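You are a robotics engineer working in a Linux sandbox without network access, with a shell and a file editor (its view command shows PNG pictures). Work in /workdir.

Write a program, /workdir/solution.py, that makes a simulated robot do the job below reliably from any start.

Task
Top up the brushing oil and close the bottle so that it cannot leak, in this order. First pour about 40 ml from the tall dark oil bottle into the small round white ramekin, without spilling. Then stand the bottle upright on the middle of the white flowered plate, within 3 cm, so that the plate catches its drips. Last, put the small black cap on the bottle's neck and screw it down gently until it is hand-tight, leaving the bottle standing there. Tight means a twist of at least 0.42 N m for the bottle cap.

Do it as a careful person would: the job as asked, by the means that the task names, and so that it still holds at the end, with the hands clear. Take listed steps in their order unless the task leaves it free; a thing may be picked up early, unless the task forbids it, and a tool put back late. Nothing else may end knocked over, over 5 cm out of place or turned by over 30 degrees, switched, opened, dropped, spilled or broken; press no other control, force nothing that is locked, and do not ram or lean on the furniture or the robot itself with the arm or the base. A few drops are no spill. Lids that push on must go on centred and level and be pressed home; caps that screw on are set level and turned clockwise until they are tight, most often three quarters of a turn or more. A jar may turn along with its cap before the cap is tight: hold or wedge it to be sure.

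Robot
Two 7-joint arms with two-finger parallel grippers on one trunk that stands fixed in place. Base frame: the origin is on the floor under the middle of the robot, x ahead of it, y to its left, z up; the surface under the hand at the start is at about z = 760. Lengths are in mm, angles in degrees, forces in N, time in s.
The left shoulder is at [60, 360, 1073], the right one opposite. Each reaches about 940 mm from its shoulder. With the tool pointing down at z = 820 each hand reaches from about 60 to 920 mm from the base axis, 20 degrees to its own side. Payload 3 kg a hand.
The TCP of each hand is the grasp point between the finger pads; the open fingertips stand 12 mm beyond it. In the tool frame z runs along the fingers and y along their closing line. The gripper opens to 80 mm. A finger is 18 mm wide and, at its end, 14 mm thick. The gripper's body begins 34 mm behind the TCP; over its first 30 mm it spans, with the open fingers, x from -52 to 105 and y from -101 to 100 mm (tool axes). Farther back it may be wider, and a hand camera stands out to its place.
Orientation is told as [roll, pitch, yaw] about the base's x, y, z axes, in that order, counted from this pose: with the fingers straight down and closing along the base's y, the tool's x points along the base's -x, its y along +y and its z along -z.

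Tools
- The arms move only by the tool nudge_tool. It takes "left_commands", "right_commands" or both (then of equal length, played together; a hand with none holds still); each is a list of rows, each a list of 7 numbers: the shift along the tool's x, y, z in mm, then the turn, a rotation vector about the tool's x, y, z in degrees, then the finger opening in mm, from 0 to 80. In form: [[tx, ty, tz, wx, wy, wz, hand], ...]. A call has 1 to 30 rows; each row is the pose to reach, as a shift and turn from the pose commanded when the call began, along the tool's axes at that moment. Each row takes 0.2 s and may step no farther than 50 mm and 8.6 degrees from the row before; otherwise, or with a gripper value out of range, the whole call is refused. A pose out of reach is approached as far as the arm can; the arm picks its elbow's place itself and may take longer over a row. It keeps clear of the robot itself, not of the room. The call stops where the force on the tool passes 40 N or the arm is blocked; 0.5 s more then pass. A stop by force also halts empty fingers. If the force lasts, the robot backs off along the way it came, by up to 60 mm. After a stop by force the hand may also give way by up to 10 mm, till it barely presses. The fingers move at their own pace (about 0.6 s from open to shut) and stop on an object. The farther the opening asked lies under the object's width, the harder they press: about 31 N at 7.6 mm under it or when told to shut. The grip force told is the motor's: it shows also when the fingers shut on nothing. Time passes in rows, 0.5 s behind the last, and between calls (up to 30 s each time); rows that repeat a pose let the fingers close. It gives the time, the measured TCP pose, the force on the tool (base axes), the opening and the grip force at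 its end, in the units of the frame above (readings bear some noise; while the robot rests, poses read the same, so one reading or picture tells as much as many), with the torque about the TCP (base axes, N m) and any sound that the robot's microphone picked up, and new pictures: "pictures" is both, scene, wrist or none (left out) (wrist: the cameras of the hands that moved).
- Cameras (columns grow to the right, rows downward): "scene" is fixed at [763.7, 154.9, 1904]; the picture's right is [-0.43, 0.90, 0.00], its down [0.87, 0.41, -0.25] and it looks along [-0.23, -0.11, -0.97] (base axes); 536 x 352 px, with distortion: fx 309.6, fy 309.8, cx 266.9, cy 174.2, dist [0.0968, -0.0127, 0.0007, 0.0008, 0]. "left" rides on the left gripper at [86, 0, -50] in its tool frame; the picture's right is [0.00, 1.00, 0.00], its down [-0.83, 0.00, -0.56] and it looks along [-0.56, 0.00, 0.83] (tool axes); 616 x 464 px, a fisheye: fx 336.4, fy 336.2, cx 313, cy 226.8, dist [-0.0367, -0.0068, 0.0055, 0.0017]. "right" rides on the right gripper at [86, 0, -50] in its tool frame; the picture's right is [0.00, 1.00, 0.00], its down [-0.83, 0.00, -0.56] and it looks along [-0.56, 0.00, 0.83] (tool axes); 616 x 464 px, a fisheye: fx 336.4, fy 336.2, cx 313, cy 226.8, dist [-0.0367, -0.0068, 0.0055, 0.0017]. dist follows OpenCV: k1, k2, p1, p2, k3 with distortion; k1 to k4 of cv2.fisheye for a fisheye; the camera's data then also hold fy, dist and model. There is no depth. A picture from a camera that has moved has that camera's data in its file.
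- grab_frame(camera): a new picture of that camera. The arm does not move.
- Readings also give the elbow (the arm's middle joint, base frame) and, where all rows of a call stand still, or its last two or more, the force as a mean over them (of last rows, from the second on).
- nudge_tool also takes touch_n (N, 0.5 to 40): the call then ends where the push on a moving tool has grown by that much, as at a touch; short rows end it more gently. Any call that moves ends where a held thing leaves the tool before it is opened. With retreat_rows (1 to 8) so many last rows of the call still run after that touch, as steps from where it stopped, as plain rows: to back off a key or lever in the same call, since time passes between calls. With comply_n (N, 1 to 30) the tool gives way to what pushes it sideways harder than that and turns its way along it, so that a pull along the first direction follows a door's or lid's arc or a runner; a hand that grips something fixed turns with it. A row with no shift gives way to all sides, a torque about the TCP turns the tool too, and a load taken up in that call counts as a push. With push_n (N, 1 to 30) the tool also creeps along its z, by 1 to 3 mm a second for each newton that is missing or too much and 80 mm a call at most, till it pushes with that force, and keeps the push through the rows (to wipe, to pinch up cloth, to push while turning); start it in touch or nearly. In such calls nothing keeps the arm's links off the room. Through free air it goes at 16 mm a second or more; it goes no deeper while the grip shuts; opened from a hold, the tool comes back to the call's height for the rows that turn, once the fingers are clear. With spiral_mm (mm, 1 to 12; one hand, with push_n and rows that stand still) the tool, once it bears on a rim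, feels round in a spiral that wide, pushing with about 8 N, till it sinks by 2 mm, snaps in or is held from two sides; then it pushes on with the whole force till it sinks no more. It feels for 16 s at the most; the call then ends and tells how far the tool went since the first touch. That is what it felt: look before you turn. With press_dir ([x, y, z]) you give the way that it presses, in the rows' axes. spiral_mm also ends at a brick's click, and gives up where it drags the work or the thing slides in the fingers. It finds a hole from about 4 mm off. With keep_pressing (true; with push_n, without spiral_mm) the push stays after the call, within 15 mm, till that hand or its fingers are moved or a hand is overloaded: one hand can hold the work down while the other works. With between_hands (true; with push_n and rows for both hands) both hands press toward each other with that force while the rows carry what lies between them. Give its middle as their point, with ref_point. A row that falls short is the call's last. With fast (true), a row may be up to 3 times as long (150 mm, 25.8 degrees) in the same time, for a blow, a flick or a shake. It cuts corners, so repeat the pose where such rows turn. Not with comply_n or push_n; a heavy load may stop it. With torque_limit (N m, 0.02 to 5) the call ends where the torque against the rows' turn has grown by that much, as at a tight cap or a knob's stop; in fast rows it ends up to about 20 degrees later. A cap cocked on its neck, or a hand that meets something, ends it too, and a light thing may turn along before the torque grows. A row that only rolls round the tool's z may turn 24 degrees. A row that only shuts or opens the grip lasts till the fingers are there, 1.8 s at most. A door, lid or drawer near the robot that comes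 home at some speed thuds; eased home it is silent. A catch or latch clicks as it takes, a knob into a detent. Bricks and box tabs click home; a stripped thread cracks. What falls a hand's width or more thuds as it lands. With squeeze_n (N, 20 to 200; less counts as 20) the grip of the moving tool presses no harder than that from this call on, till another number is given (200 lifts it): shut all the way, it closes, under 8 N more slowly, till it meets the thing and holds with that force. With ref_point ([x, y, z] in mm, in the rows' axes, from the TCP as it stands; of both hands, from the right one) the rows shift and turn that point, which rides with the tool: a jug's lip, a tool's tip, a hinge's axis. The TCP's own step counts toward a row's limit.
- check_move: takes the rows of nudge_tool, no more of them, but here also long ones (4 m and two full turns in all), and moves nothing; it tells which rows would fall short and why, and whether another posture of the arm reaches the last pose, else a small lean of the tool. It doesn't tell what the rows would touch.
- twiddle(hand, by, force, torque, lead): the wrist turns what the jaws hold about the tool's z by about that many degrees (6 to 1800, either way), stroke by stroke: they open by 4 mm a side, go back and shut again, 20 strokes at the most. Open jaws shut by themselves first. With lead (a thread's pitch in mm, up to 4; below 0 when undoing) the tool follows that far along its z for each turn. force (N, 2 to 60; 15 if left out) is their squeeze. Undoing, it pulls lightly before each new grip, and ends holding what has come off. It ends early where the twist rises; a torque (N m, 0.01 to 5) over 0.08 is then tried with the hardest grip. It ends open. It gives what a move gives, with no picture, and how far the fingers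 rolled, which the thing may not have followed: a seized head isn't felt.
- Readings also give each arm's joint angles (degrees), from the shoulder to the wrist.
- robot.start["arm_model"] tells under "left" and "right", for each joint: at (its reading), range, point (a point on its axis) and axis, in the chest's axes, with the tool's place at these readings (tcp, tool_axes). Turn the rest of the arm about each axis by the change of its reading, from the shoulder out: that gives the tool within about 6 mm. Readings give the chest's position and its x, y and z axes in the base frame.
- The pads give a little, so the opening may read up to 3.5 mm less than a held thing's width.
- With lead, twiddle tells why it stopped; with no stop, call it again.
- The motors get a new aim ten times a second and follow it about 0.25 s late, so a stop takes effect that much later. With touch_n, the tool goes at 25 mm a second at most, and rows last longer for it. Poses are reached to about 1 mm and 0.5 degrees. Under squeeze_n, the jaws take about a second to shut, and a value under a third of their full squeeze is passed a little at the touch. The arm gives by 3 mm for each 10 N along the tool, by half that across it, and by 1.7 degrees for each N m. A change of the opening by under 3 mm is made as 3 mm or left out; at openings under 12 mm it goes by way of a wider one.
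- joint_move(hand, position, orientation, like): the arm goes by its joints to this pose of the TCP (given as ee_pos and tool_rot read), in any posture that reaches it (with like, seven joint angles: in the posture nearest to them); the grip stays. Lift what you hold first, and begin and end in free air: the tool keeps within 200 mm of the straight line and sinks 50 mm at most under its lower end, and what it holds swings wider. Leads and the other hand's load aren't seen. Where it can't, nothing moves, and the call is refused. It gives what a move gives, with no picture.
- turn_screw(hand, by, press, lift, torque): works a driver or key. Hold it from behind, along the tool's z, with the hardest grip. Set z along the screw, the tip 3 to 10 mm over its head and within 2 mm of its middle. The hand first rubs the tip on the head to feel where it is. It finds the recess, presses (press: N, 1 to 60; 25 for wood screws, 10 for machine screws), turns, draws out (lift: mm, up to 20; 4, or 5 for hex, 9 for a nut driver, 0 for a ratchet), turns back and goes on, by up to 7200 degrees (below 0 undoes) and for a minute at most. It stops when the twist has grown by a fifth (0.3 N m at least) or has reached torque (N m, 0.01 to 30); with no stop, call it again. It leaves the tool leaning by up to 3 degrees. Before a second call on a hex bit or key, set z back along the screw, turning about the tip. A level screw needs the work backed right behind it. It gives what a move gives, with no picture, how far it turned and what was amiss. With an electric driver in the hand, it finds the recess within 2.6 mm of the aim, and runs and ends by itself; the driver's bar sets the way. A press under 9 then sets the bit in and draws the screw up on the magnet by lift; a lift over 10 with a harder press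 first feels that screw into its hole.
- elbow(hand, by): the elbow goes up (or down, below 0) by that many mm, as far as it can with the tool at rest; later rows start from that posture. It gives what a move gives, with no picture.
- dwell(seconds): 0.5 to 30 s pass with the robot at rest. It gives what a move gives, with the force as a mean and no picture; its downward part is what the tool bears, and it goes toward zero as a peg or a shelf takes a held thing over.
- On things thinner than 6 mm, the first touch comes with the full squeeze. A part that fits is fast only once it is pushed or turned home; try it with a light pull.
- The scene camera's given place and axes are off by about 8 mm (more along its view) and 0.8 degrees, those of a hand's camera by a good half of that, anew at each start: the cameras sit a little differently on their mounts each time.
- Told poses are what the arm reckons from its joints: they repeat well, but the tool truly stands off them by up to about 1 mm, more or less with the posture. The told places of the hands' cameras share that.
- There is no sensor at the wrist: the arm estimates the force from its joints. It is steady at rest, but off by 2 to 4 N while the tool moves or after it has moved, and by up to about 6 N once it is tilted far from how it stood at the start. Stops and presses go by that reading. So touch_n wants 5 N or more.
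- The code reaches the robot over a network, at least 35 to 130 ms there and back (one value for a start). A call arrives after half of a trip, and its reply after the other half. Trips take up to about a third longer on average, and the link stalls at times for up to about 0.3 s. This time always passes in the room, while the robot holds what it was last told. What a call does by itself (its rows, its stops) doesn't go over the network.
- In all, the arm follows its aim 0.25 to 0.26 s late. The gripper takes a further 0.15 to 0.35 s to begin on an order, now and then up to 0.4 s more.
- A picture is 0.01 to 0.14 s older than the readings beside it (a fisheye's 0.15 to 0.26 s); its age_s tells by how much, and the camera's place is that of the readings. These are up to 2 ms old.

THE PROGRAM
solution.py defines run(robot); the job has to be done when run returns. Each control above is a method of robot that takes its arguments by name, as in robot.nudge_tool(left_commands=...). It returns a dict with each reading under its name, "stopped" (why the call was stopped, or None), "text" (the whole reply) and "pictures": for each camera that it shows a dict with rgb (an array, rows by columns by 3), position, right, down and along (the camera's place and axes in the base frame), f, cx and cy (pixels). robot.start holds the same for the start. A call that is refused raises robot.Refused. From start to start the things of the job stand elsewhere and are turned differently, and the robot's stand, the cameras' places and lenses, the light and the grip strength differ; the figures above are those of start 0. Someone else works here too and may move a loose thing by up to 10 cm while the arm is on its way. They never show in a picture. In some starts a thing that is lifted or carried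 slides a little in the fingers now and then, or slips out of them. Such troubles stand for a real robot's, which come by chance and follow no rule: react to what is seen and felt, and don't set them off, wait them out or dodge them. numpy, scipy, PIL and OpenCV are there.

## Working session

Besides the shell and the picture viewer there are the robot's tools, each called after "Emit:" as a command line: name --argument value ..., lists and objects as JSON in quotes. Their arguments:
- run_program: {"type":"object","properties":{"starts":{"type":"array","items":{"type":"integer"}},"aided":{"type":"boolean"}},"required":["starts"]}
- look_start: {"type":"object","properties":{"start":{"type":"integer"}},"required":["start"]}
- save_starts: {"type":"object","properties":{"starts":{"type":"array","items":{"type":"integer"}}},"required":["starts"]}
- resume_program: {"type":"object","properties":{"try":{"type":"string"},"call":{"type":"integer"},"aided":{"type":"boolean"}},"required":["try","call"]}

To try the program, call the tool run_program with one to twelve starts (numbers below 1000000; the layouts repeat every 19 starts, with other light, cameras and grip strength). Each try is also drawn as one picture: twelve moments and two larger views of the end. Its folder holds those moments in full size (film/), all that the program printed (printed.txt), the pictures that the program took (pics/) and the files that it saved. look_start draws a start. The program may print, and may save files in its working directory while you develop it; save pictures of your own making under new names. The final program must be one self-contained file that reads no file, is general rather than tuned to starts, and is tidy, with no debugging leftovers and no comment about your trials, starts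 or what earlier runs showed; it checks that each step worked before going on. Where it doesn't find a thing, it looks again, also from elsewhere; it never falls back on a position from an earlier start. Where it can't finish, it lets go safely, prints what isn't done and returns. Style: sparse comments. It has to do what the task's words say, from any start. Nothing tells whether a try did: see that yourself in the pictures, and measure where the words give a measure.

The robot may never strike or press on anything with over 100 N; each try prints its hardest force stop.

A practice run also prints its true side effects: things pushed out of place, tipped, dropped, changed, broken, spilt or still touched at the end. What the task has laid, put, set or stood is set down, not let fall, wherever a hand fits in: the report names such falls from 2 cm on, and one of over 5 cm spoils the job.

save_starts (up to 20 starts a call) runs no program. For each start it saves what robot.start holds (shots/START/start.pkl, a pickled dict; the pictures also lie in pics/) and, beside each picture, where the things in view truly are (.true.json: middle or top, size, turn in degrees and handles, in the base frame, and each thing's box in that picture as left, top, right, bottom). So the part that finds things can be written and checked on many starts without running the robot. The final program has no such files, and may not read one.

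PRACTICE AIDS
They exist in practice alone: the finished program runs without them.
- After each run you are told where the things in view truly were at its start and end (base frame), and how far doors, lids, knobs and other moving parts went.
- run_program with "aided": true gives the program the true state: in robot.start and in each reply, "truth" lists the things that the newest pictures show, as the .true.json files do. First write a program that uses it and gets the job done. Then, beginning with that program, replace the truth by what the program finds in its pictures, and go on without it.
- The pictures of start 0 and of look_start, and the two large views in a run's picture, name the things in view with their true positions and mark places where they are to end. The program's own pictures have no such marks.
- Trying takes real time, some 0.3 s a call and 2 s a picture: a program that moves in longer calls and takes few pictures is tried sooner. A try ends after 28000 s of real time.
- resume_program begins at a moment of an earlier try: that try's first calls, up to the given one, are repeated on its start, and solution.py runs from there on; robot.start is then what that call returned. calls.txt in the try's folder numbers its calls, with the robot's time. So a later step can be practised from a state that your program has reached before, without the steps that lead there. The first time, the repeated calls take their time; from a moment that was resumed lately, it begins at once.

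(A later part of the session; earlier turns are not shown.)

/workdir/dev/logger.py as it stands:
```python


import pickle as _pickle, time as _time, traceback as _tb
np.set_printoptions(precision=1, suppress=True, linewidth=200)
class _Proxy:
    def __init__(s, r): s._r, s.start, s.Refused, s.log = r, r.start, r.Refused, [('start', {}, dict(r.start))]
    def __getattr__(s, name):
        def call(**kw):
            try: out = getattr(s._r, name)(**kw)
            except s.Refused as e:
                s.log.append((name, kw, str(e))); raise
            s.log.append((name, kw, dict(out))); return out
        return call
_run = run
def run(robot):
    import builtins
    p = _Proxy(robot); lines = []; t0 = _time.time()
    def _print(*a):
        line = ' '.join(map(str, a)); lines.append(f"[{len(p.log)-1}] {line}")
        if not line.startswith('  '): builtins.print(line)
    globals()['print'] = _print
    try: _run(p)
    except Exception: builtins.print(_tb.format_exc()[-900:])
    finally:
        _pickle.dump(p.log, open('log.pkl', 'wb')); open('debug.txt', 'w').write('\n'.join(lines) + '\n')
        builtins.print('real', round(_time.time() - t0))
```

View /tmp/e53.png

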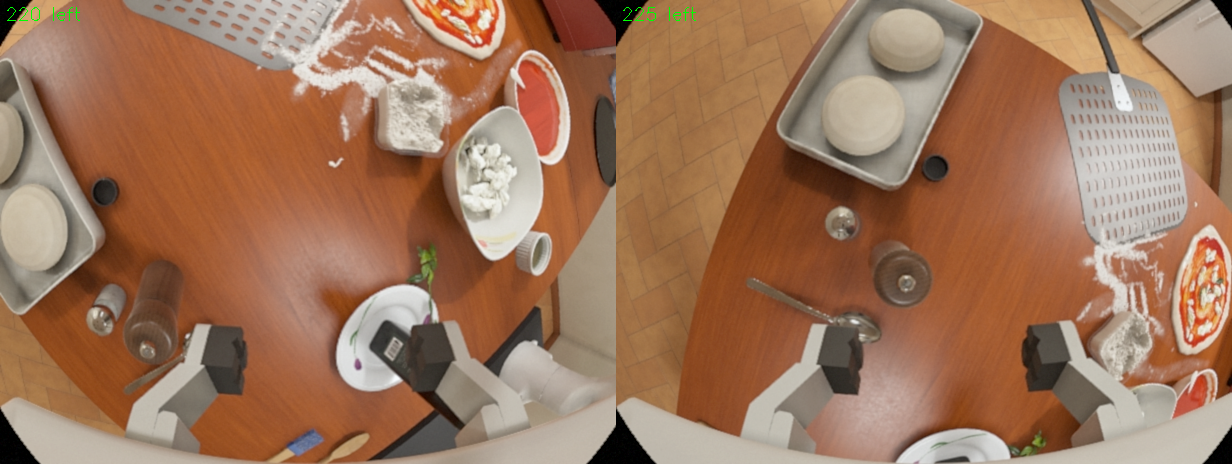

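```bash
cd /workdir && ls && wc -l src/* && grep -n "def grip" -A28 src/*.py | head -80
```

```text
__pycache__
bak
dev
pics
runs
shots
solution.py
src
start0
tmp
  111 src/a_head.py
  176 src/b_view.py
  221 src/c_find.py
  145 src/d_arm.py
  265 src/e_rig.py
  163 src/f_routes.py
  808 src/g_job.py
 1889 total
src/e_rig.py:215:    def grip(self, hand, opening):
src/e_rig.py-216-        self.shift(hand, 0.0, opening=opening, rest=3)
src/e_rig.py-217-
src/e_rig.py-218-    def carry(self, hand, hold, route, **options):
src/e_rig.py-219-        states = [route[0]]
src/e_rig.py-220-        for a, b in zip(route, route[1:]):
src/e_rig.py-221-            states.extend(np.linspace(a, b, int(norm((b - a)[3:]) / 11) + 2)[1:])
src/e_rig.py-222-        return self.glide(hand, zip(*hold.tool(states)), **options)
src/e_rig.py-223-
src/e_rig.py-224-    def rate_postures(self, hand, q, others):
src/e_rig.py-225-        strain = self.strain(hand, q, others=others) ** 0.4
src/e_rig.py-226-        return 1.5 * strain + 0.0005 * norm(q - self.joints(hand)) + HOPELESS * (strain > 0.7)
src/e_rig.py-227-
src/e_rig.py-228-    def settle(self, hand, q, costs, standing_in_way):
src/e_rig.py-229-        costs = costs + self.rate_postures(hand, q, standing_in_way)
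src/e_rig.py-230-        self.reach(hand, [q[i] for i in np.argsort(costs)[:8] if costs[i] < HOPELESS], standing_in_way)
src/e_rig.py-231-
src/e_rig.py-232-    def park(self, hand, standing_in_way, coming=NO_BALLS):
src/e_rig.py-233-        swings = np.array([(-out, -back, 0, 0, 0, 0, 0) for out in range(0, 70, 15) for back in (0, 15, 30)])
src/e_rig.py-234-        q = self.arms[hand].at + swings
src/e_rig.py-235-        self.settle(hand, q, norm(swings) / 500 + self.rate_postures(hand, q, coming), standing_in_way)
src/e_rig.py-236-
src/e_rig.py-237-
src/e_rig.py-238-class Lookouts:
src/e_rig.py-239-    """Postures from which a hand's camera looks at some points, from all round."""
src/e_rig.py-240-
src/e_rig.py-241-    def __init__(self, rig, hand, points, zeniths, distances):
src/e_rig.py-242-        self.rig, self.hand, self.points = rig, hand, points
src/e_rig.py-243-        azimuths, rolls = range(0, 360, 20), range(0, 360, 45)
```

```bash
cd /workdir && cat dev/build.sh && grep -n "fell short" src/*.py
```

```text
cd /workdir
if [ "$1" = final ]; then cat src/*.py | grep -v '^ *print("  ' > solution.py; else cat src/*.py dev/logger.py > solution.py; fi
python3 -m py_compile solution.py && wc -l solution.py
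src/e_rig.py:201:            if stopped := self.now["stopped"] or short and "it fell short":
```

```bash
cd /workdir && cat src/a_head.py src/e_rig.py
```

```text
"""Pour 40 ml of oil into the ramekin, stand the bottle on the plate and screw its cap on.

One hand carries and holds the bottle. The other watches it, reads the oil level and works the cap.
Lengths are in mm and angles in degrees, in the base frame unless a name says otherwise.
"""
import itertools
import warnings
from collections import Counter, namedtuple
from contextlib import suppress

import cv2
import numpy as np
from scipy import ndimage
from scipy.optimize import least_squares
from scipy.spatial.distance import cdist
from scipy.spatial.transform import Rotation

HANDS = ("left", "right")
OTHER = {"left": "right", "right": "left"}
UP = np.array([0.0, 0.0, 1.0])
NO_BALLS = np.zeros((0, 4))
TABLE = 760.0
AREA = ((100.0, 1100.0), (-750.0, 550.0))


class Unfinished(Exception):
    pass


class Halted(Unfinished):
    pass


# ---------------------------------------------------------------- geometry

def turn(axis, degrees):
    return Rotation.from_euler(axis, degrees, degrees=True).as_matrix()


def from_rotvec(degrees):
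    return Rotation.from_rotvec(np.asarray(degrees, float), degrees=True).as_matrix()


def to_rotvec(R):
    return Rotation.from_matrix(R).as_rotvec(degrees=True)


def norm(v):
    return np.linalg.norm(v, axis=-1)


def unit(v):
    return v / np.maximum(norm(v), 1e-9)[..., None]


def bearing(v):
    return float(np.degrees(np.arctan2(v[1], v[0])))


def toward(degrees):
    return turn("z", degrees)[:, 0]


def wrap(degrees, period=360.0):
    return (degrees + period / 2) % period - period / 2


def at_height(p, z):
    return np.array([p[0], p[1], z], float)


def downward(yaw=0.0, pitch=0.0):
    return turn("z", yaw) @ turn("y", pitch) @ np.diag([-1.0, 1.0, -1.0])


def sideways(heading):
    """Fingers level and pointing along the heading, camera on top."""
    return turn("z", heading) @ np.array([[0.0, 0.0, 1.0], [0.0, -1.0, 0.0], [1.0, 0.0, 0.0]])


def tool_pose(readings, hand):
    R = Rotation.from_euler("xyz", readings[f"{hand}_tool_rot"], degrees=True).as_matrix() @ downward()
    return np.array(readings[f"{hand}_ee_pos"], float), R


def ring(centre, radius, angles):
    a = np.radians(angles)
    return np.asarray(centre, float) + radius * np.stack([np.cos(a), np.sin(a), 0 * a], -1)


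def rings(centre, radii, step):
    return np.concatenate([ring(centre, radius, range(0, 360, step)) for radius in radii])


def grid(step, z, area=AREA):
    x, y = np.meshgrid(np.arange(*area[0], step), np.arange(*area[1], step), indexing="ij")
    return np.stack([x, y, np.full_like(x, z)], -1)


def around(p, reach):
    return (p[0] - reach, p[0] + reach), (p[1] - reach, p[1] + reach)


def blocked(eyes, points, balls, spare=0.0):
    """Which points are hidden from each eye by balls (x, y, z, radius), other than balls close before them."""
    sights, centres = points - eyes[..., None, :], balls[:, :3] - eyes[..., None, :]
    along = unit(sights) @ np.swapaxes(centres, -1, -2)
    before = (along > 0) & (along < norm(sights)[..., None] - spare)
    return (before & (norm(centres)[..., None, :] ** 2 - along ** 2 < balls[:, 3] ** 2)).any(-1)


# ---------------------------------------------------------------- planning and moving

class Hold:
    """How a tool sits on a thing. A thing's state is its place and its (azimuth, tilt, spin)."""

    def __init__(self, offset, R, shape=NO_BALLS, fingers=FINGER_BALLS):
        self.offset, self.R, self.shape, self.fingers = np.array(offset, float), R, shape, fingers
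        self.balls = np.r_[fingers, np.c_[(shape[:, :3] - offset) @ R, shape[:, 3]]]

    def tool(self, states):
        states = np.asarray(states, float)
        R = Rotation.from_euler("ZYZ", states[..., 3:], degrees=True).as_matrix()
        return states[..., :3] + R @ self.offset, R @ self.R

    def thing(self, p, R):
        return p - R @ self.R.T @ self.offset, R @ self.R.T

    def state(self, p, R):
        place, axes = self.thing(p, R)
        if axes[2, 2] > 0.996:
            return np.r_[place, bearing(axes[:, 0]), 0, 0]
        return np.r_[place, Rotation.from_matrix(axes).as_euler("ZYZ", degrees=True)]

    def refitted(self, p, R, place, axes):
        """The same hold, with the tool at (p, R) and the thing at (place, axes)."""
        return Hold((p - place) @ axes, axes.T @ R, self.shape, self.fingers)


# A leg's routes(state) lists (waypoint states, price), each with the same number of waypoints.
# Its judge(postures) adds a price for the arm's joints at the waypoints.
Leg = namedtuple("Leg", "routes hold skip others judge", defaults=((), NO_BALLS, lambda postures: 0.0))
Plan = namedtuple("Plan", "cost joints state routes paths")
HOPELESS = 1000.0


class Rig:
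    def __init__(self, robot):
        self.robot, self.now, self.clutter, self.knocks = robot, robot.start, None, 0
        self.arms = {hand: Arm(robot.start, hand) for hand in HANDS}
        self.aims = {hand: self.pose(hand) for hand in HANDS}
        self.openings = dict.fromkeys(HANDS, 80.0)
        self.random = np.random.default_rng(0)
        self.mounts = {hand: np.zeros(6) for hand in HANDS}
        self.dead_ends = {hand: [] for hand in HANDS}
        self.first_views = {hand: self.look(hand) for hand in HANDS}
        columns = [(*(arm.shoulder - down * UP), 92) for arm in self.arms.values() for down in range(0, 400, 100)]
        mast = [(-90, 0, z, 70) for z in range(800, 1600, 100)]
        self.body = {hand: np.array([*columns, *mast, (*self.arms[OTHER[hand]].shoulder, 160)]) for hand in HANDS}

    def pose(self, hand):
        return tool_pose(self.now, hand)

    def joints(self, hand):
        return np.array(self.now[f"{hand}_joint angles"], float)

    def width(self, hand):
        return self.now[f"{hand}_gripper_width"]

    def force(self, hand):
        return np.array(self.now[f"{hand}_contact_force"], float)

    def balls(self, hand, carried=FINGER_BALLS):
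        return self.arms[hand].balls(self.joints(hand), carried)[0]

    def look(self, hand):
        picture = self.robot.grab_frame(camera=hand)["pictures"][hand]
        return View(hand, picture, self.mounts[hand], self.now, self.balls(OTHER[hand]))

    def strain(self, hand, q, carried=FINGER_BALLS, others=NO_BALLS, skip=()):
        """Near 0 for a posture with room all round, 1 or more where it touches something or a joint's end."""
        balls = self.arms[hand].balls(q, carried)
        gaps = [self.clutter.gap(balls, skip), gap_between(balls[:, 6:], self.body[hand]),
                gap_between(balls, others) - 8, 2 * self.arms[hand].margin(q) - 2]
        return np.exp(-np.maximum(gaps, -80) / 12).sum(0) + np.maximum(1 - gaps[0] / 5, 0)

    def barred(self, hand, p, R):
        """Tells which poses are like one in which the hand got stuck, unless it is still there."""
        return np.any([(norm(p - at) < 30) & ((R * axes).sum((1, 2)) > 2.85)
                       for at, axes in self.dead_ends[hand] if norm(at - self.pose(hand)[0]) > 60], axis=0)

    def follow(self, hand, q, routes, leg):
        """Rates many routes at once. Gives their costs, the joints along them and the joints at their waypoints."""
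        steps = np.diff(routes, axis=1)
        counts = np.maximum(norm(steps[..., :3]) / 50, norm(steps[..., 3:]) / 15).max(0).astype(int) + 1
        path, worst, total = [q], np.zeros(len(q)), np.zeros(len(q))
        for i, count in enumerate(counts):
            for share in np.arange(1, count + 1) / count:
                live, q = np.flatnonzero(worst < 1.6), q.copy()
                if len(live):
                    poses = leg.hold.tool(routes[live, i] + share * steps[live, i])
                    q[live], error = self.arms[hand].solve(q[live], *poses)
                    strain = self.strain(hand, q[live], leg.hold.balls, leg.others, leg.skip) + (error / 4) ** 2
                    worst[live] = np.maximum(worst[live], strain + HOPELESS * self.barred(hand, *poses))
                    total[live] += strain / counts.sum() + 2e-5 * norm(q[live] - path[-1][live]) ** 2
                path.append(q)
        paths = np.stack(path, 1)
        return np.where(worst < 1.6, worst + total, HOPELESS), paths, paths[:, counts.cumsum()]

    def plan(self, hand, starts, legs, keep=8):
        """The best chain of routes from any of the starts (price, joints, state), or None."""
        plans = [Plan(price, q, state, (), ()) for price, q, state in starts]
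        for leg in legs:
            options = [(plan, np.array(route), price) for plan in plans for route, price in leg.routes(plan.state)]
            if not options:
                return None
            befores, routes, prices = zip(*options)
            joints = np.array([plan.joints for plan in befores])
            costs, paths, postures = self.follow(hand, joints, np.array(routes), leg)
            costs += np.add([plan.cost for plan in befores], prices)
            order = np.argsort(costs)
            distinct = order[np.sort(np.unique(np.round(paths[order, -1] / 10), axis=0, return_index=True)[1])]
            plans = []
            for i in distinct[:6 * keep]:
                if costs[i] < (plans[-1].cost if len(plans) == keep else HOPELESS):
                    cost = costs[i] + leg.judge(postures[i])
                    if cost < HOPELESS:
                        plan = Plan(cost, paths[i, -1], routes[i][-1],
                                    (*befores[i].routes, routes[i]), (*befores[i].paths, paths[i]))
                        plans = sorted([*plans, plan], key=lambda plan: plan.cost)[:keep]
        return plans[0] if plans else None

    def starts(self, hand, states, hold, tries):
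        q, which = self.arms[hand].postures(*hold.tool(states), self.joints(hand), tries)
        return list(zip(0.0005 * norm(q - self.joints(hand)), q, np.array(states)[which]))

    def way_to(self, hand, goal, others):
        """Joint waypoints through free air, or None. Two sets of random postures lead out from the two ends."""
        arm, now, rng = self.arms[hand], self.joints(hand), self.random
        limit = max(0.6, self.strain(hand, np.array([now, goal]), others=others).max() ** 0.4 + 0.02)

        def rate(a, b):
            line = [a + k * (b - a) for k in np.linspace(0.06, 1, 16)]
            strains = np.array([self.strain(hand, q, others=others) for q in line]) ** 0.4
            return norm(b - a) * (0.2 + strains.mean(0) + strains.max(0)) / 100 + HOPELESS * (strains.max(0) > limit)

        if rate(now, goal[None])[0] < 0.004 * norm(goal - now):
            return [goal]
        vias, costs = [], []
        for end in (now, goal):
            shares = rng.uniform(0, 1, (3, 150, 1))
            q = end + shares[0] ** 2 * (arm.at - end) + shares[1] * ((now + goal) / 2 - end)
            q = np.clip(q + 45 * shares[2] * rng.normal(0, 1, q.shape), arm.low, arm.high)
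            cost = rate(end, q)
            free = np.argsort(cost)[:max((cost < HOPELESS).sum(), 1)]
            chosen = rng.choice(free, 400)
            vias.append(q[chosen])
            costs.append(cost[chosen])
        costs = sum(costs) + rate(*vias)
        return [vias[0][np.argmin(costs)], vias[1][np.argmin(costs)], goal] if costs.min() < HOPELESS else None

    def travel(self, hand, way):
        """Goes by the joints, in pieces short enough to keep to the planned way."""
        for goal in way:
            first = self.joints(hand)
            count = int(np.ceil(abs(goal - first).max() / 35))
            for q in np.linspace(first, goal, count + 1)[1:]:
                p, R = (x[0] for x in self.arms[hand].forward(q)[:2])
                with warnings.catch_warnings():
                    warnings.simplefilter("ignore")
                    angles = Rotation.from_matrix(R @ downward().T).as_euler("xyz", degrees=True)
                if self.call("joint_move", hand, position=p.tolist(), orientation=angles.tolist(), like=q.tolist()):
                    raise Halted(f"the {hand} arm was stopped: {self.now['stopped']}")

    def reach(self, hand, goals, others):
        """Takes an open hand to the first of the postures to which a free way is found."""
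        for goal in np.repeat(goals, 2, axis=0):
            if way := self.openings[hand] and self.way_to(hand, goal, others):
                return self.travel(hand, way)
        raise Unfinished(f"the {hand} arm found no free way")

    def call(self, control, hand, **arguments):
        self.order(control, hand=hand, **arguments)
        self.aims[hand] = self.pose(hand)
        return self.now["stopped"]

    def order(self, control, **arguments):
        try:
            self.now = getattr(self.robot, control)(**arguments)
        except self.robot.Refused as refusal:
            raise Halted(f"a move was refused: {refusal}") from None
        self.knocks += "passed its limit" in (self.now["stopped"] or "")

    def glide(self, hand, poses, step=30.0, swing=6.0, rest=2, opening=None, **options):
        """Goes in straight lines through the poses. With options, it tells why it stopped early."""
        if opening is not None:
            self.openings[hand] = float(opening)
        (p0, R0), queue, length = self.aims[hand], [], 0.0
        for p, R in poses:
            rotvec = to_rotvec(R0.T @ R)
            count = int(max(norm(p - p0) / step, norm(rotvec) / swing)) + 1
            queue += [(p0 + k * (p - p0), R0 @ from_rotvec(k * rotvec)) for k in np.arange(1, count + 1) / count]
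            p0, R0, length = p, R, length + norm(p - p0)
        queue += queue[-1:] * rest
        for first in range(0, len(queue), 30):
            p0, R0 = self.aims[hand]
            part = queue[first:first + 30]
            rows = [np.r_[(p - p0) @ R0, to_rotvec(R0.T @ R), self.openings[hand]].tolist() for p, R in part]
            self.order("nudge_tool", **{f"{hand}_commands": rows}, **options)
            self.aims[hand] = part[-1]
            short = norm(self.pose(hand)[0] - part[-1][0]) > 8 and "push_n" not in options
            if stopped := self.now["stopped"] or short and "it fell short":
                break
        if stopped or length > 100 or "push_n" in options:
            self.aims[hand] = self.pose(hand)
        if stopped and not options:
            if "left the tool" not in stopped:
                self.dead_ends[hand].append(self.pose(hand))
            raise Halted(f"the {hand} arm was stopped: {stopped}")
        return stopped

    def shift(self, hand, by, **options):
        p, R = self.aims[hand]
        return self.glide(hand, [(p + by, R)], **options)

    def grip(self, hand, opening):
        self.shift(hand, 0.0, opening=opening, rest=3)

    def carry(self, hand, hold, route, **options):
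        states = [route[0]]
        for a, b in zip(route, route[1:]):
            states.extend(np.linspace(a, b, int(norm((b - a)[3:]) / 11) + 2)[1:])
        return self.glide(hand, zip(*hold.tool(states)), **options)

    def rate_postures(self, hand, q, others):
        strain = self.strain(hand, q, others=others) ** 0.4
        return 1.5 * strain + 0.0005 * norm(q - self.joints(hand)) + HOPELESS * (strain > 0.7)

    def settle(self, hand, q, costs, standing_in_way):
        costs = costs + self.rate_postures(hand, q, standing_in_way)
        self.reach(hand, [q[i] for i in np.argsort(costs)[:8] if costs[i] < HOPELESS], standing_in_way)

    def park(self, hand, standing_in_way, coming=NO_BALLS):
        swings = np.array([(-out, -back, 0, 0, 0, 0, 0) for out in range(0, 70, 15) for back in (0, 15, 30)])
        q = self.arms[hand].at + swings
        self.settle(hand, q, norm(swings) / 500 + self.rate_postures(hand, q, coming), standing_in_way)


class Lookouts:
    """Postures from which a hand's camera looks at some points, from all round."""

    def __init__(self, rig, hand, points, zeniths, distances):
        self.rig, self.hand, self.points = rig, hand, points
        azimuths, rolls = range(0, 360, 20), range(0, 360, 45)
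        choices = np.array(list(itertools.product(azimuths, 180 - np.array(zeniths), rolls, distances)))
        sights = Rotation.from_euler("ZYZ", choices[:, :3], degrees=True).as_matrix()
        eyes, cameras = points.mean(0) - choices[:, 3:] * sights[..., 2], sights @ turn("x", -10)
        R = cameras @ LENS_AXES.T
        usable = np.flatnonzero(R[:, 2, 2] < -0.2)
        q, which = rig.arms[hand].postures((eyes - R @ LENS)[usable], R[usable], rig.joints(hand), 4)
        free = rig.rate_postures(hand, q, NO_BALLS) < HOPELESS
        which = usable[which[free]]
        self.q, self.eyes, self.azimuths = q[free], eyes[which], choices[which, 0]
        self.framed = rig.first_views[hand].shows((points - self.eyes[:, None]) @ cameras[which])
        self.prices = (choices[which, 3] - min(distances)) / 500

    def costs(self, swept, liking):
        """With the other arm going through the swept balls and ending in the last of them."""
        hidden = blocked(self.eyes, self.points, np.r_[swept[-1], self.rig.clutter.tall_things()], spare=60)
        prices = self.prices + liking(self.azimuths) + 4 * (hidden | ~self.framed).mean(1)
        return prices + self.rig.rate_postures(self.hand, self.q, swept.reshape(-1, 4))

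    def shun(self, eye):
        self.prices += 3 * (unit(self.eyes - self.points.mean(0)) @ unit(eye - self.points.mean(0)) > 0.9)
```

```bash
cd /workdir && sed -n 1,420p src/g_job.py
```

```text
# ---------------------------------------------------------------- the job

PORTION_ML = 40.0
TIGHT_NM = 0.6
THREAD_LEAD, LEAST_TURN = 3.6, 160.0
BOTTLE_WIDTH, CAP_WIDTH, CAP_OPENING = 58.0, 32.5, 54.0
SLIDES = range(0, 70, 14)
TOURS = {"left": [((520, 200, 1220), 0, 25), ((740, 270, 1200), -85, 5), ((520, 300, 1170), -35, -15)],
         "right": [((440, -330, 1220), 0, 25), ((700, -380, 1200), 75, 5), ((430, -430, 1150), 40, -15)]}
FITTERS = {"plate": fit_round(PLATE), "ramekin": fit_round(RIM), "cap": fit_cap}
FINDERS = {"bottle": find_bottle, "plate": find_plate, "ramekin": find_ramekin, "cap": find_cap}


class Gauge:
    """Reads what was added to the ramekin off its far wall, from a camera that stands still."""

    RADIUS, HEIGHTS = 37.5, np.arange(4, 40, 0.2)

    def __init__(self, view, ramekin):
        angles = bearing(ramekin - view.place) + np.arange(-66, 67, 2.0)
        self.wall = ring(ramekin, self.RADIUS, angles)[:, None] + self.HEIGHTS[:, None] * UP
        self.levels = [self.HEIGHTS[np.argmax(np.median(self._rises(view), axis=0) * (self.HEIGHTS < 33))]]
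        self.rim = np.stack([ring(ramekin + RIM_HEIGHT * UP, radius, range(0, 360, 6)) for radius in range(37, 53)], 1)
        self.first_cuts = self._cuts(view)

    def _cuts(self, view):
        cuts = view.look_up(view.shaded(paleness, 0.7), self.rim)[0]
        return unit(cuts - cuts.mean(1, keepdims=True))

    def disturbed(self, view):
        return np.median((self._cuts(view) * self.first_cuts).sum(1)) < 0.8

    def _rises(self, view):
        blue = view.look_up(cv2.GaussianBlur(view.rgb[..., 2], (0, 0), 0.7), self.wall)[0]
        return ndimage.gaussian_filter1d(blue, 3, axis=1, order=1)

    def added(self, view):
        """Goes by the strips of wall that look most alike, which leaves out glints, the stream and the bottle."""
        near = abs(self.HEIGHTS - self.levels[-1] - 1.5) < 5.5
        strips = unit(self._rises(view)[:, near])
        typical = np.median(strips, axis=0)
        for left_out in (50, 40):
            likeness = strips @ typical
            typical = strips[likeness >= np.percentile(likeness, left_out)].mean(0)
        self.levels.append(np.average(self.HEIGHTS[near], weights=np.maximum(typical - 0.4 * typical.max(), 1e-9)))
        return (self.levels[-1] - np.mean(self.levels[1:7])) * np.pi * self.RADIUS ** 2 / 1000


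class Job:
    def __init__(self, robot):
        self.rig = Rig(robot)
        self.places, self.origins, self.holds, self.gauges = {}, {}, {}, {}
        self.rig.clutter = Clutter(self.rig.first_views.values(), self.places)
        self.bottle_yaw, self.cap_top, self.poured, self.screwed = 0.0, UP, 0.0, 0.0
        self.surveyed = self.cap_barred = self.capped = self.tight = False
        self.carrier, self.capper, self.state, self.lookout = "right", None, None, None

    @property
    def helper(self):
        return OTHER[self.carrier]

    def steps_left(self):
        steps = [("look over the table", self.survey, self.surveyed),
                 ("pour the oil", self.pour, self.poured > PORTION_ML - 4),
                 ("stand the bottle on the plate", self.stand_on_plate, self.off_centre() < 20),
                 ("screw the cap on", self.close_bottle, self.tight)]
        return [(name, step) for name, step, done in steps if not done]

    def off_centre(self):
        known = {"bottle", "plate"} <= self.places.keys()
        return norm((self.places["bottle"] - self.places["plate"])[:2]) if known else np.inf

    # Looking

    def survey(self):
        rig = self.rig
        seen = {hand: [rig.first_views[hand]] for hand in HANDS}
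        for hand in HANDS:
            for p, yaw, pitch in TOURS[hand]:
                rig.glide(hand, [(np.array(p, float), downward(yaw, pitch))], step=45, swing=8, rest=3)
                seen[hand].append(rig.look(hand))
        views = seen["left"] + seen["right"]
        corners = {hand: agreed_corners(seen[hand]) for hand in HANDS}
        fits = []
        for _ in range(3):
            fit_mounts(rig.mounts, corners, [fit for fit in fits if fit])
            fits = [self.note(name, FINDERS[name](views)) for name in ("bottle", "plate", "ramekin")]
        self.note("cap", find_cap(views))
        self.note("mill", find_mill(views, self.places.get("bottle", np.zeros(3))))
        rig.clutter, self.surveyed = Clutter(views, self.places), True
        if {"bottle", "plate", "cap"} <= self.places.keys():
            self.free_cap()

    def note(self, name, fit):
        if fit and name == "cap":
            axis, view = fit.R[:, 2], min((edges[0] for edges in fit.edges), key=lambda view: norm(view.place - fit.p))
            upturned = axis @ self.cap_top < -0.3 or axis[2] > 0.9 and looks_hollow(view, fit.p)
            self.cap_top = -axis if upturned else axis
            self.stands(name, fit.p + CAP_HEIGHT / 2 * axis, fit.R)
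        elif fit:
            self.stands(name, fit.p, fit.R)
        print("  note", name, fit and (fit.x, round(fit.support, 2), fit.count))
        return fit

    def stands(self, name, p, R):
        on_plate = name in ("bottle", "cap") and "plate" in self.places and norm((p - self.places["plate"])[:2]) < 70
        self.places[name] = at_height(p, TABLE + PLATE_FLOOR * on_plate)
        if name == "bottle":
            self.bottle_yaw = bearing(R[:, 0])

    def refind(self, name, views):
        """Looks for a thing where it was, then round there."""
        p = self.places[name]
        if name == "bottle":
            fit, lead = Fit(BOTTLE, views, standing(p[2], self.bottle_yaw), p[:2], [20, 20]), 0.22
        else:
            fit, lead = FITTERS[name](views, p), 0.1
        if fit.support < 0.75 or fit.count < 25:
            found = FINDERS[name](views, around(p, 130))
            if fit.support < 0.6 or fit.count < 25 or found and found.support > fit.support + lead:
                fit = found
        return self.note(name, fit)

    def search(self, name):
        """Looks the table over patch by patch, nearest to the thing's last place first."""
        patches = np.array([(x, y, TABLE) for x in (780, 400) for y in (150, -100, -350)])
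        for patch in patches[np.argsort(norm(patches - self.places.get(name, patches[0])))]:
            with suppress(Unfinished):
                lookouts = Lookouts(self.rig, self.helper, ring(patch, 170, range(0, 360, 45)), (20, 40), (430, 560))
                self.watch(lookouts, from_aside(self.rig.random.uniform(0, 360), 0))
                if self.note(name, FINDERS[name]([self.rig.look(self.helper)], around(patch, 260))):
                    return
        raise Unfinished(f"the {name} was not found")

    def know(self, *names):
        for name in names:
            if name not in self.places:
                self.search(name)

    def balls(self, hand):
        return self.rig.balls(hand, self.holds.get(hand, STEADY).balls)

    def swept(self, path):
        hold = self.holds.get(self.carrier, at_bottle(140, shape=BOTTLE_BALLS))
        return self.balls(self.carrier)[None] if path is None else self.rig.arms[self.carrier].balls(path, hold.balls)

    def make_way(self, path):
        self.rig.park(self.helper, self.balls(self.carrier), self.swept(path).reshape(-1, 4))

    def watch(self, lookouts, liking=np.zeros_like, path=None):
        """Brings the helper to its best lookout, out of the way of the carrier's coming path."""
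        self.lookout = lookouts, liking, path
        self.rig.settle(self.helper, lookouts.q, lookouts.costs(self.swept(path), liking), self.balls(self.carrier))

    def watch_bottle(self, foot, heading, path=None):
        axis = foot + np.arange(0, BOTTLE_HEIGHT + BOTTLE_LIFT, 30.0)[:, None] * UP
        points = np.r_[axis, ring(foot, 100, range(0, 360, 45))]
        self.watch(Lookouts(self.rig, self.helper, points, (45, 58), (400, 480)), from_aside(heading, 90), path)

    def views(self, first=None):
        """The helper's picture and, as long as more are asked for, pictures from two other sides."""
        yield (view := first or self.rig.look(self.helper))
        for _ in range(2):
            self.lookout[0].shun(view.place)
            self.watch(*self.lookout)
            yield (view := self.rig.look(self.helper))

    def observe(self, measure, view=None):
        return next(filter(None, map(measure, self.views(view))), None)

    def has_moved(self, name, slack, view=None):
        before = self.places[name]
        if not self.observe(lambda view: self.refind(name, [view]), view):
            self.search(name)
            return True
        return norm(self.places[name] - before) > slack

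    # Holding and letting go

    def holding(self, hand):
        width = self.rig.width(hand)
        return -5 < width - BOTTLE_WIDTH < 12 if hand == self.carrier else abs(width - CAP_WIDTH) < 3.5

    def lift_off(self, name, hand, hold):
        self.holds[hand], self.origins[name] = hold, self.places.pop(name)

    def release(self, hand):
        self.rig.grip(hand, 80 if hand == self.carrier else CAP_OPENING)
        self.holds.pop(hand, None)

    def set_down(self, name, hand, lowest=TABLE - 12):
        """Lowers what the hand holds until it bears on something, and lets go."""
        rig, hold = self.rig, self.holds[hand]
        foot, force, step = (MIDDLE, 9, 2.0) if name == "bottle" else (0, 6, 1.3)
        if self.holding(hand):
            height = hold.thing(*rig.pose(hand))[0][2] - foot - lowest
            rig.shift(hand, -height * UP, step=step, rest=0, touch_n=force)
            print("  set down", name, str(rig.now["stopped"])[:90], hold.thing(*rig.pose(hand))[0])
        self.stands(name, *hold.thing(*rig.pose(hand)))
        self.release(hand)

    def put_back(self, name, hand):
        rig, hold, origin = self.rig, self.holds[hand], self.origins[name]
        state = hold.state(*rig.pose(hand))
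        spots, routes = ((origin, self.places["plate"]), bottle_over) if name == "bottle" else ((origin,), cap_onto)
        over = not state[4] and any(norm((state[:3] - spot)[:2]) < 25 for spot in spots)
        if self.holding(hand) and not over:
            plan = self.plan_from(hand, state, [Leg(routes(origin), hold, others=self.balls(OTHER[hand]))])
            rig.carry(hand, hold, plan.routes[0][:3], step=22, swing=4.5)
        if self.holding(hand) and name == "cap":
            rig.shift(hand, min(TABLE + 70 - rig.pose(hand)[0][2], 0) * UP)
        self.set_down(name, hand)

    def withdraw(self, hand):
        """Takes an empty hand out from among the things."""
        p, R = self.rig.aims[hand]
        if abs(R[2, 2]) < 0.3 and norm((p - self.places.get("bottle", p))[:2]) < 60:
            self.rig.glide(hand, [(p + up * UP - back * toward(bearing(R[:, 2])), R) for up, back in WAY_OUT], step=20)
        elif self.rig.clutter.gap(np.r_[p, 0][None, None])[0] < 60:
            self.rig.shift(hand, 90 * UP, step=20)

    def let_go(self):
        """Puts down whatever is held, and takes both hands out from among the things."""
        for name, hand in (("cap", self.helper), ("bottle", self.carrier)):
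            for _ in range(3):
                with suppress(Unfinished):
                    if hand in self.holds and name not in self.places:
                        self.put_back(name, hand)
                    if not self.rig.openings[hand]:
                        self.release(hand)
                    self.withdraw(hand)
                    break
                with suppress(Unfinished):
                    self.rig.park(OTHER[hand], self.balls(hand))
        if self.holds:
            raise Unfinished("what is held could not be put down")

    def plan_from(self, hand, state, legs):
        """Plans the first two legs, with an eye to as many of the later ones as can be had."""
        for count in range(max(len(legs), 2), 1, -1):
            if plan := self.rig.plan(hand, [(0.0, self.rig.joints(hand), state)], legs[:count]):
                print("  plan", count, len(legs), round(plan.cost, 2), plan.routes[0][-1])
                return plan
        raise Unfinished(f"there is no free way for the {hand} hand")

    # Taking the bottle

    def plate_legs(self, _hand, hold):
        return standing_legs(self.places["plate"] + PLATE_FLOOR * UP, hold)

    def gauge_lookouts(self, hand):
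        ramekin = self.places["ramekin"]
        points = np.r_[rings(ramekin + 20 * UP, [Gauge.RADIUS], 20), rings(ramekin + 110 * UP, [80], 60)]
        if hand not in self.gauges or norm(self.gauges[hand].points[0] - points[0]) > 10:
            self.gauges[hand] = Lookouts(self.rig, hand, points, (40, 52), (210, 260, 320))
        return self.gauges[hand]

    def pour_legs(self, hand, hold):
        def watchable(postures):
            swept = self.rig.arms[hand].balls(postures[[-6, -5, -3, -1]], hold.balls)
            azimuth = bearing(swept[-1, -1] - swept[-1, -2])
            return self.gauge_lookouts(OTHER[hand]).costs(swept, from_aside(azimuth, 105)).min(initial=HOPELESS)

        return [Leg(to_ramekin(self.rig.clutter), hold, ["bottle"], judge=watchable),
                Leg(tilt_back(self.rig.clutter), hold, ["bottle"]), *self.plate_legs(hand, hold)]

    def grasps(self, holds, later_legs):
        """Ways to take the bottle, as (hand, hold, plan), best first; squarely on two faces if that can be had."""
        rig, options = self.rig, []
        for skew in (0, 13, -13, 24, -24):
            for hand, (hold, price), quarter in itertools.product(HANDS, holds, range(0, 360, 90)):
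                way = approach(upright(self.places["bottle"] + MIDDLE * UP, wrap(self.bottle_yaw + quarter + skew)))
                if abs(wrap(way[0][3] - bearing(way[0][:3] - rig.arms[hand].shoulder))) < 135:
                    legs = [Leg(lambda _: [(way, price)], hold, ["bottle"]), *later_legs(hand, hold)]
                    if plan := rig.plan(hand, rig.starts(hand, way[:1], hold, 200), legs):
                        options.append((hand, hold, plan))
            if options:
                return sorted(options, key=lambda option: option[2].cost)
        raise Unfinished("no hand can get at the bottle")

    def take_bottle(self, choose_grasp, grasp=None):
        rig = self.rig
        for _ in range(5):
            self.let_go()
            (hand, hold, plan), grasp = grasp or choose_grasp(), None
            if hand == self.helper:
                self.make_way(None)
            self.carrier, planned, yaw = hand, plan.routes[0][-1], self.bottle_yaw
            print("  grasp", hand, hold.offset[2] + MIDDLE, planned, round(plan.cost, 2))
            self.watch_bottle(self.places["bottle"], planned[3], np.concatenate(plan.paths[:2]))
            rig.reach(hand, plan.paths[0][:1], self.balls(self.helper))
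            behind = [plan.routes[0][0]]
            for step in range(1, 6):
                fit = self.refind("bottle", [rig.look(h) for h in (HANDS if step < 5 else [self.helper])])
                state = upright(self.places["bottle"] + MIDDLE * UP, planned[3] + wrap(self.bottle_yaw - yaw, 90))
                if not fit or norm((state - planned)[:2]) > 9 or abs((state - planned)[3]) > 12:
                    break
                if step < 5:
                    behind.append(approach(state)[step])
                    rig.carry(hand, hold, behind[-1:], step=20, opening=80)
            else:
                rig.grip(hand, 0)
                if self.holding(hand):
                    self.holds[hand], self.state = hold, behind[-1]
                    middle, axes = hold.thing(*rig.pose(hand))
                    return self.stands("bottle", middle + axes[:, 0] * ((state[:3] - middle) @ axes[:, 0]), axes)
                self.release(hand)
            rig.carry(hand, hold, behind[::-1])
            self.size_up_bottle()
        raise Unfinished("the bottle could not be gripped")

    def size_up_bottle(self):
        """Finds the bottle anew; how it is turned shows only from several sides."""
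        self.has_moved("bottle", 0)
        self.watch_bottle(self.places["bottle"], self.bottle_yaw)
        fit = fit_bottle([self.rig.look(self.carrier), *self.views()], self.places["bottle"])
        self.note("bottle", fit.support > 0.5 and fit)

    def pick_up_bottle(self, later_legs):
        def legs(hand, hold):
            lifted = Hold(hold.offset, hold.R, BOTTLE_BALLS)
            return [Leg(single((BOTTLE_LIFT, 0)), hold, ["bottle"]), *later_legs(hand, lifted)]

        self.know("bottle", "ramekin", "plate")
        for _ in range(5):
            self.take_bottle(lambda: self.grasps(CARRY_HOLDS, legs)[0])
            hand, hold, standing_state = self.carrier, self.holds[self.carrier], self.state
            self.lift_off("bottle", hand, Hold(hold.offset, hold.R, BOTTLE_BALLS))
            with suppress(Halted):
                for height in (35, BOTTLE_LIFT):
                    self.move_bottle([raised(standing_state, height)], step=15)
                    if not self.check_bottle():
                        break
                else:
                    return
            self.let_go()
            self.has_moved("bottle", 0)
        raise Unfinished("the bottle kept slipping")

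    def move_bottle(self, route, step=22, rest=2):
        self.rig.carry(self.carrier, self.holds[self.carrier], route, step=step, swing=4.5, rest=rest)
        self.state = np.array(route[-1])

    def sag(self):
        """How far the bottle's heavy foot has swung down in the fingers."""
        return np.degrees(np.arcsin(-self.holds[self.carrier].R[2, 2])) - GRIP_LEAN

    def fit_held(self, view, slides=SLIDES):
        """Finds how the bottle sits in the fingers. It takes a clearly better fit to believe in a slide or swing."""
        pose, hold = self.rig.pose(self.carrier), self.holds[self.carrier]
        axes, before = hold.thing(*pose)[1], np.array([hold.offset[2] + MIDDLE, -hold.offset[0], 0, 0, 0])

        def place(x):
            swung = axes @ turn("y", x[3])
            return pose[0] + swung @ [x[1], x[2], -x[0]], swung @ turn("z", x[4])

        best = unmoved = Fit(BOTTLE, [view], place, before, (2, 1.5, 1.5, 0.5, 2))
        for slid, swing in itertools.product(slides, (0, -7)):
            if best.support < 0.88:
                fit = Fit(BOTTLE, [view], place, before + (slid, 0, 0, swing, 0), (12, 4, 1.5, 4, 2), (12, 6, 3, 3))
                if fit.support > max(best.support, unmoved.support + 0.1):
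                    best = fit
        print("  held", best.x, [round(unmoved.support, 2), round(best.support, 2)], best.count)
        return best if best.support > 0.55 and best.count > 40 else None

    def refit_hold(self, fit):
        hand, middle = self.carrier, fit.p + MIDDLE * fit.R[:, 2]
        self.holds[hand] = self.holds[hand].refitted(*self.rig.pose(hand), middle, fit.R @ turn("z", -fit.x[4]))

    def check_bottle(self, view=None):
        """Takes in how the bottle sits in the fingers, and tells whether it is held well."""
        fit = self.holding(self.carrier) and self.observe(self.fit_held, view)
        if not fit:
            return False
        self.refit_hold(fit)
        return fit.x[0] < 158 and abs(self.sag()) < 6

    # Pouring

    def pour(self):
        for _ in range(8):
            if self.carrier not in self.holds:
                self.pick_up_bottle(self.pour_legs)
            plan = self.plan_from(self.carrier, self.state, self.pour_legs(self.carrier, self.holds[self.carrier]))
            azimuth, _, spin = plan.routes[0][-1][3:]
            self.make_way(plan.paths[0])
            self.move_bottle(plan.routes[0][:3])
            self.watch(self.gauge_lookouts(self.helper), from_aside(azimuth, 105), plan.paths[1][::-1])
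            if self.has_moved("ramekin", 6):
                continue
            states = pour_states(self.rig.clutter, azimuth, spin)
            try:
                self.move_bottle([raised(states[0], 45)])
                self.follow_slide(self.rig.look(self.helper), SLIDES)
                self.move_bottle(states[:1])
                self.check_bottle()
                if not self.has_moved("ramekin", 6):
                    self.trickle(states)
            finally:
                self.move_bottle([*states[POUR_TILTS < self.state[4]][::-1], above_ramekin(states)])
            if self.poured > PORTION_ML - 4:
                return print(f"Poured {self.poured:.0f} ml.")
        raise Unfinished(f"only {self.poured:.0f} ml were poured")

    def follow_slide(self, view, slides=(0,)):
        """Takes in a slide that has moved the bottle's mouth. Gives the bottle's tilt."""
        middle, axes = self.holds[self.carrier].thing(*self.rig.pose(self.carrier))
        fit = self.fit_held(view, slides)
        credible = fit and fit.support > 0.65 and self.sag() - fit.x[3] > -2
        if credible and norm(fit.p + BOTTLE_HEIGHT * fit.R[:, 2] - middle - MIDDLE * axes[:, 2]) > 8:
            self.refit_hold(fit)
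            print("  slid")
            return np.degrees(np.arccos(fit.R[2, 2]))
        return self.state[4]

    def trickle(self, states):
        """Tips the bottle bit by bit, going by the rise of the oil. Ends early if the ramekin moves."""
        rig, before = self.rig, self.poured
        gauge = Gauge(rig.look(self.helper), self.places["ramekin"])
```

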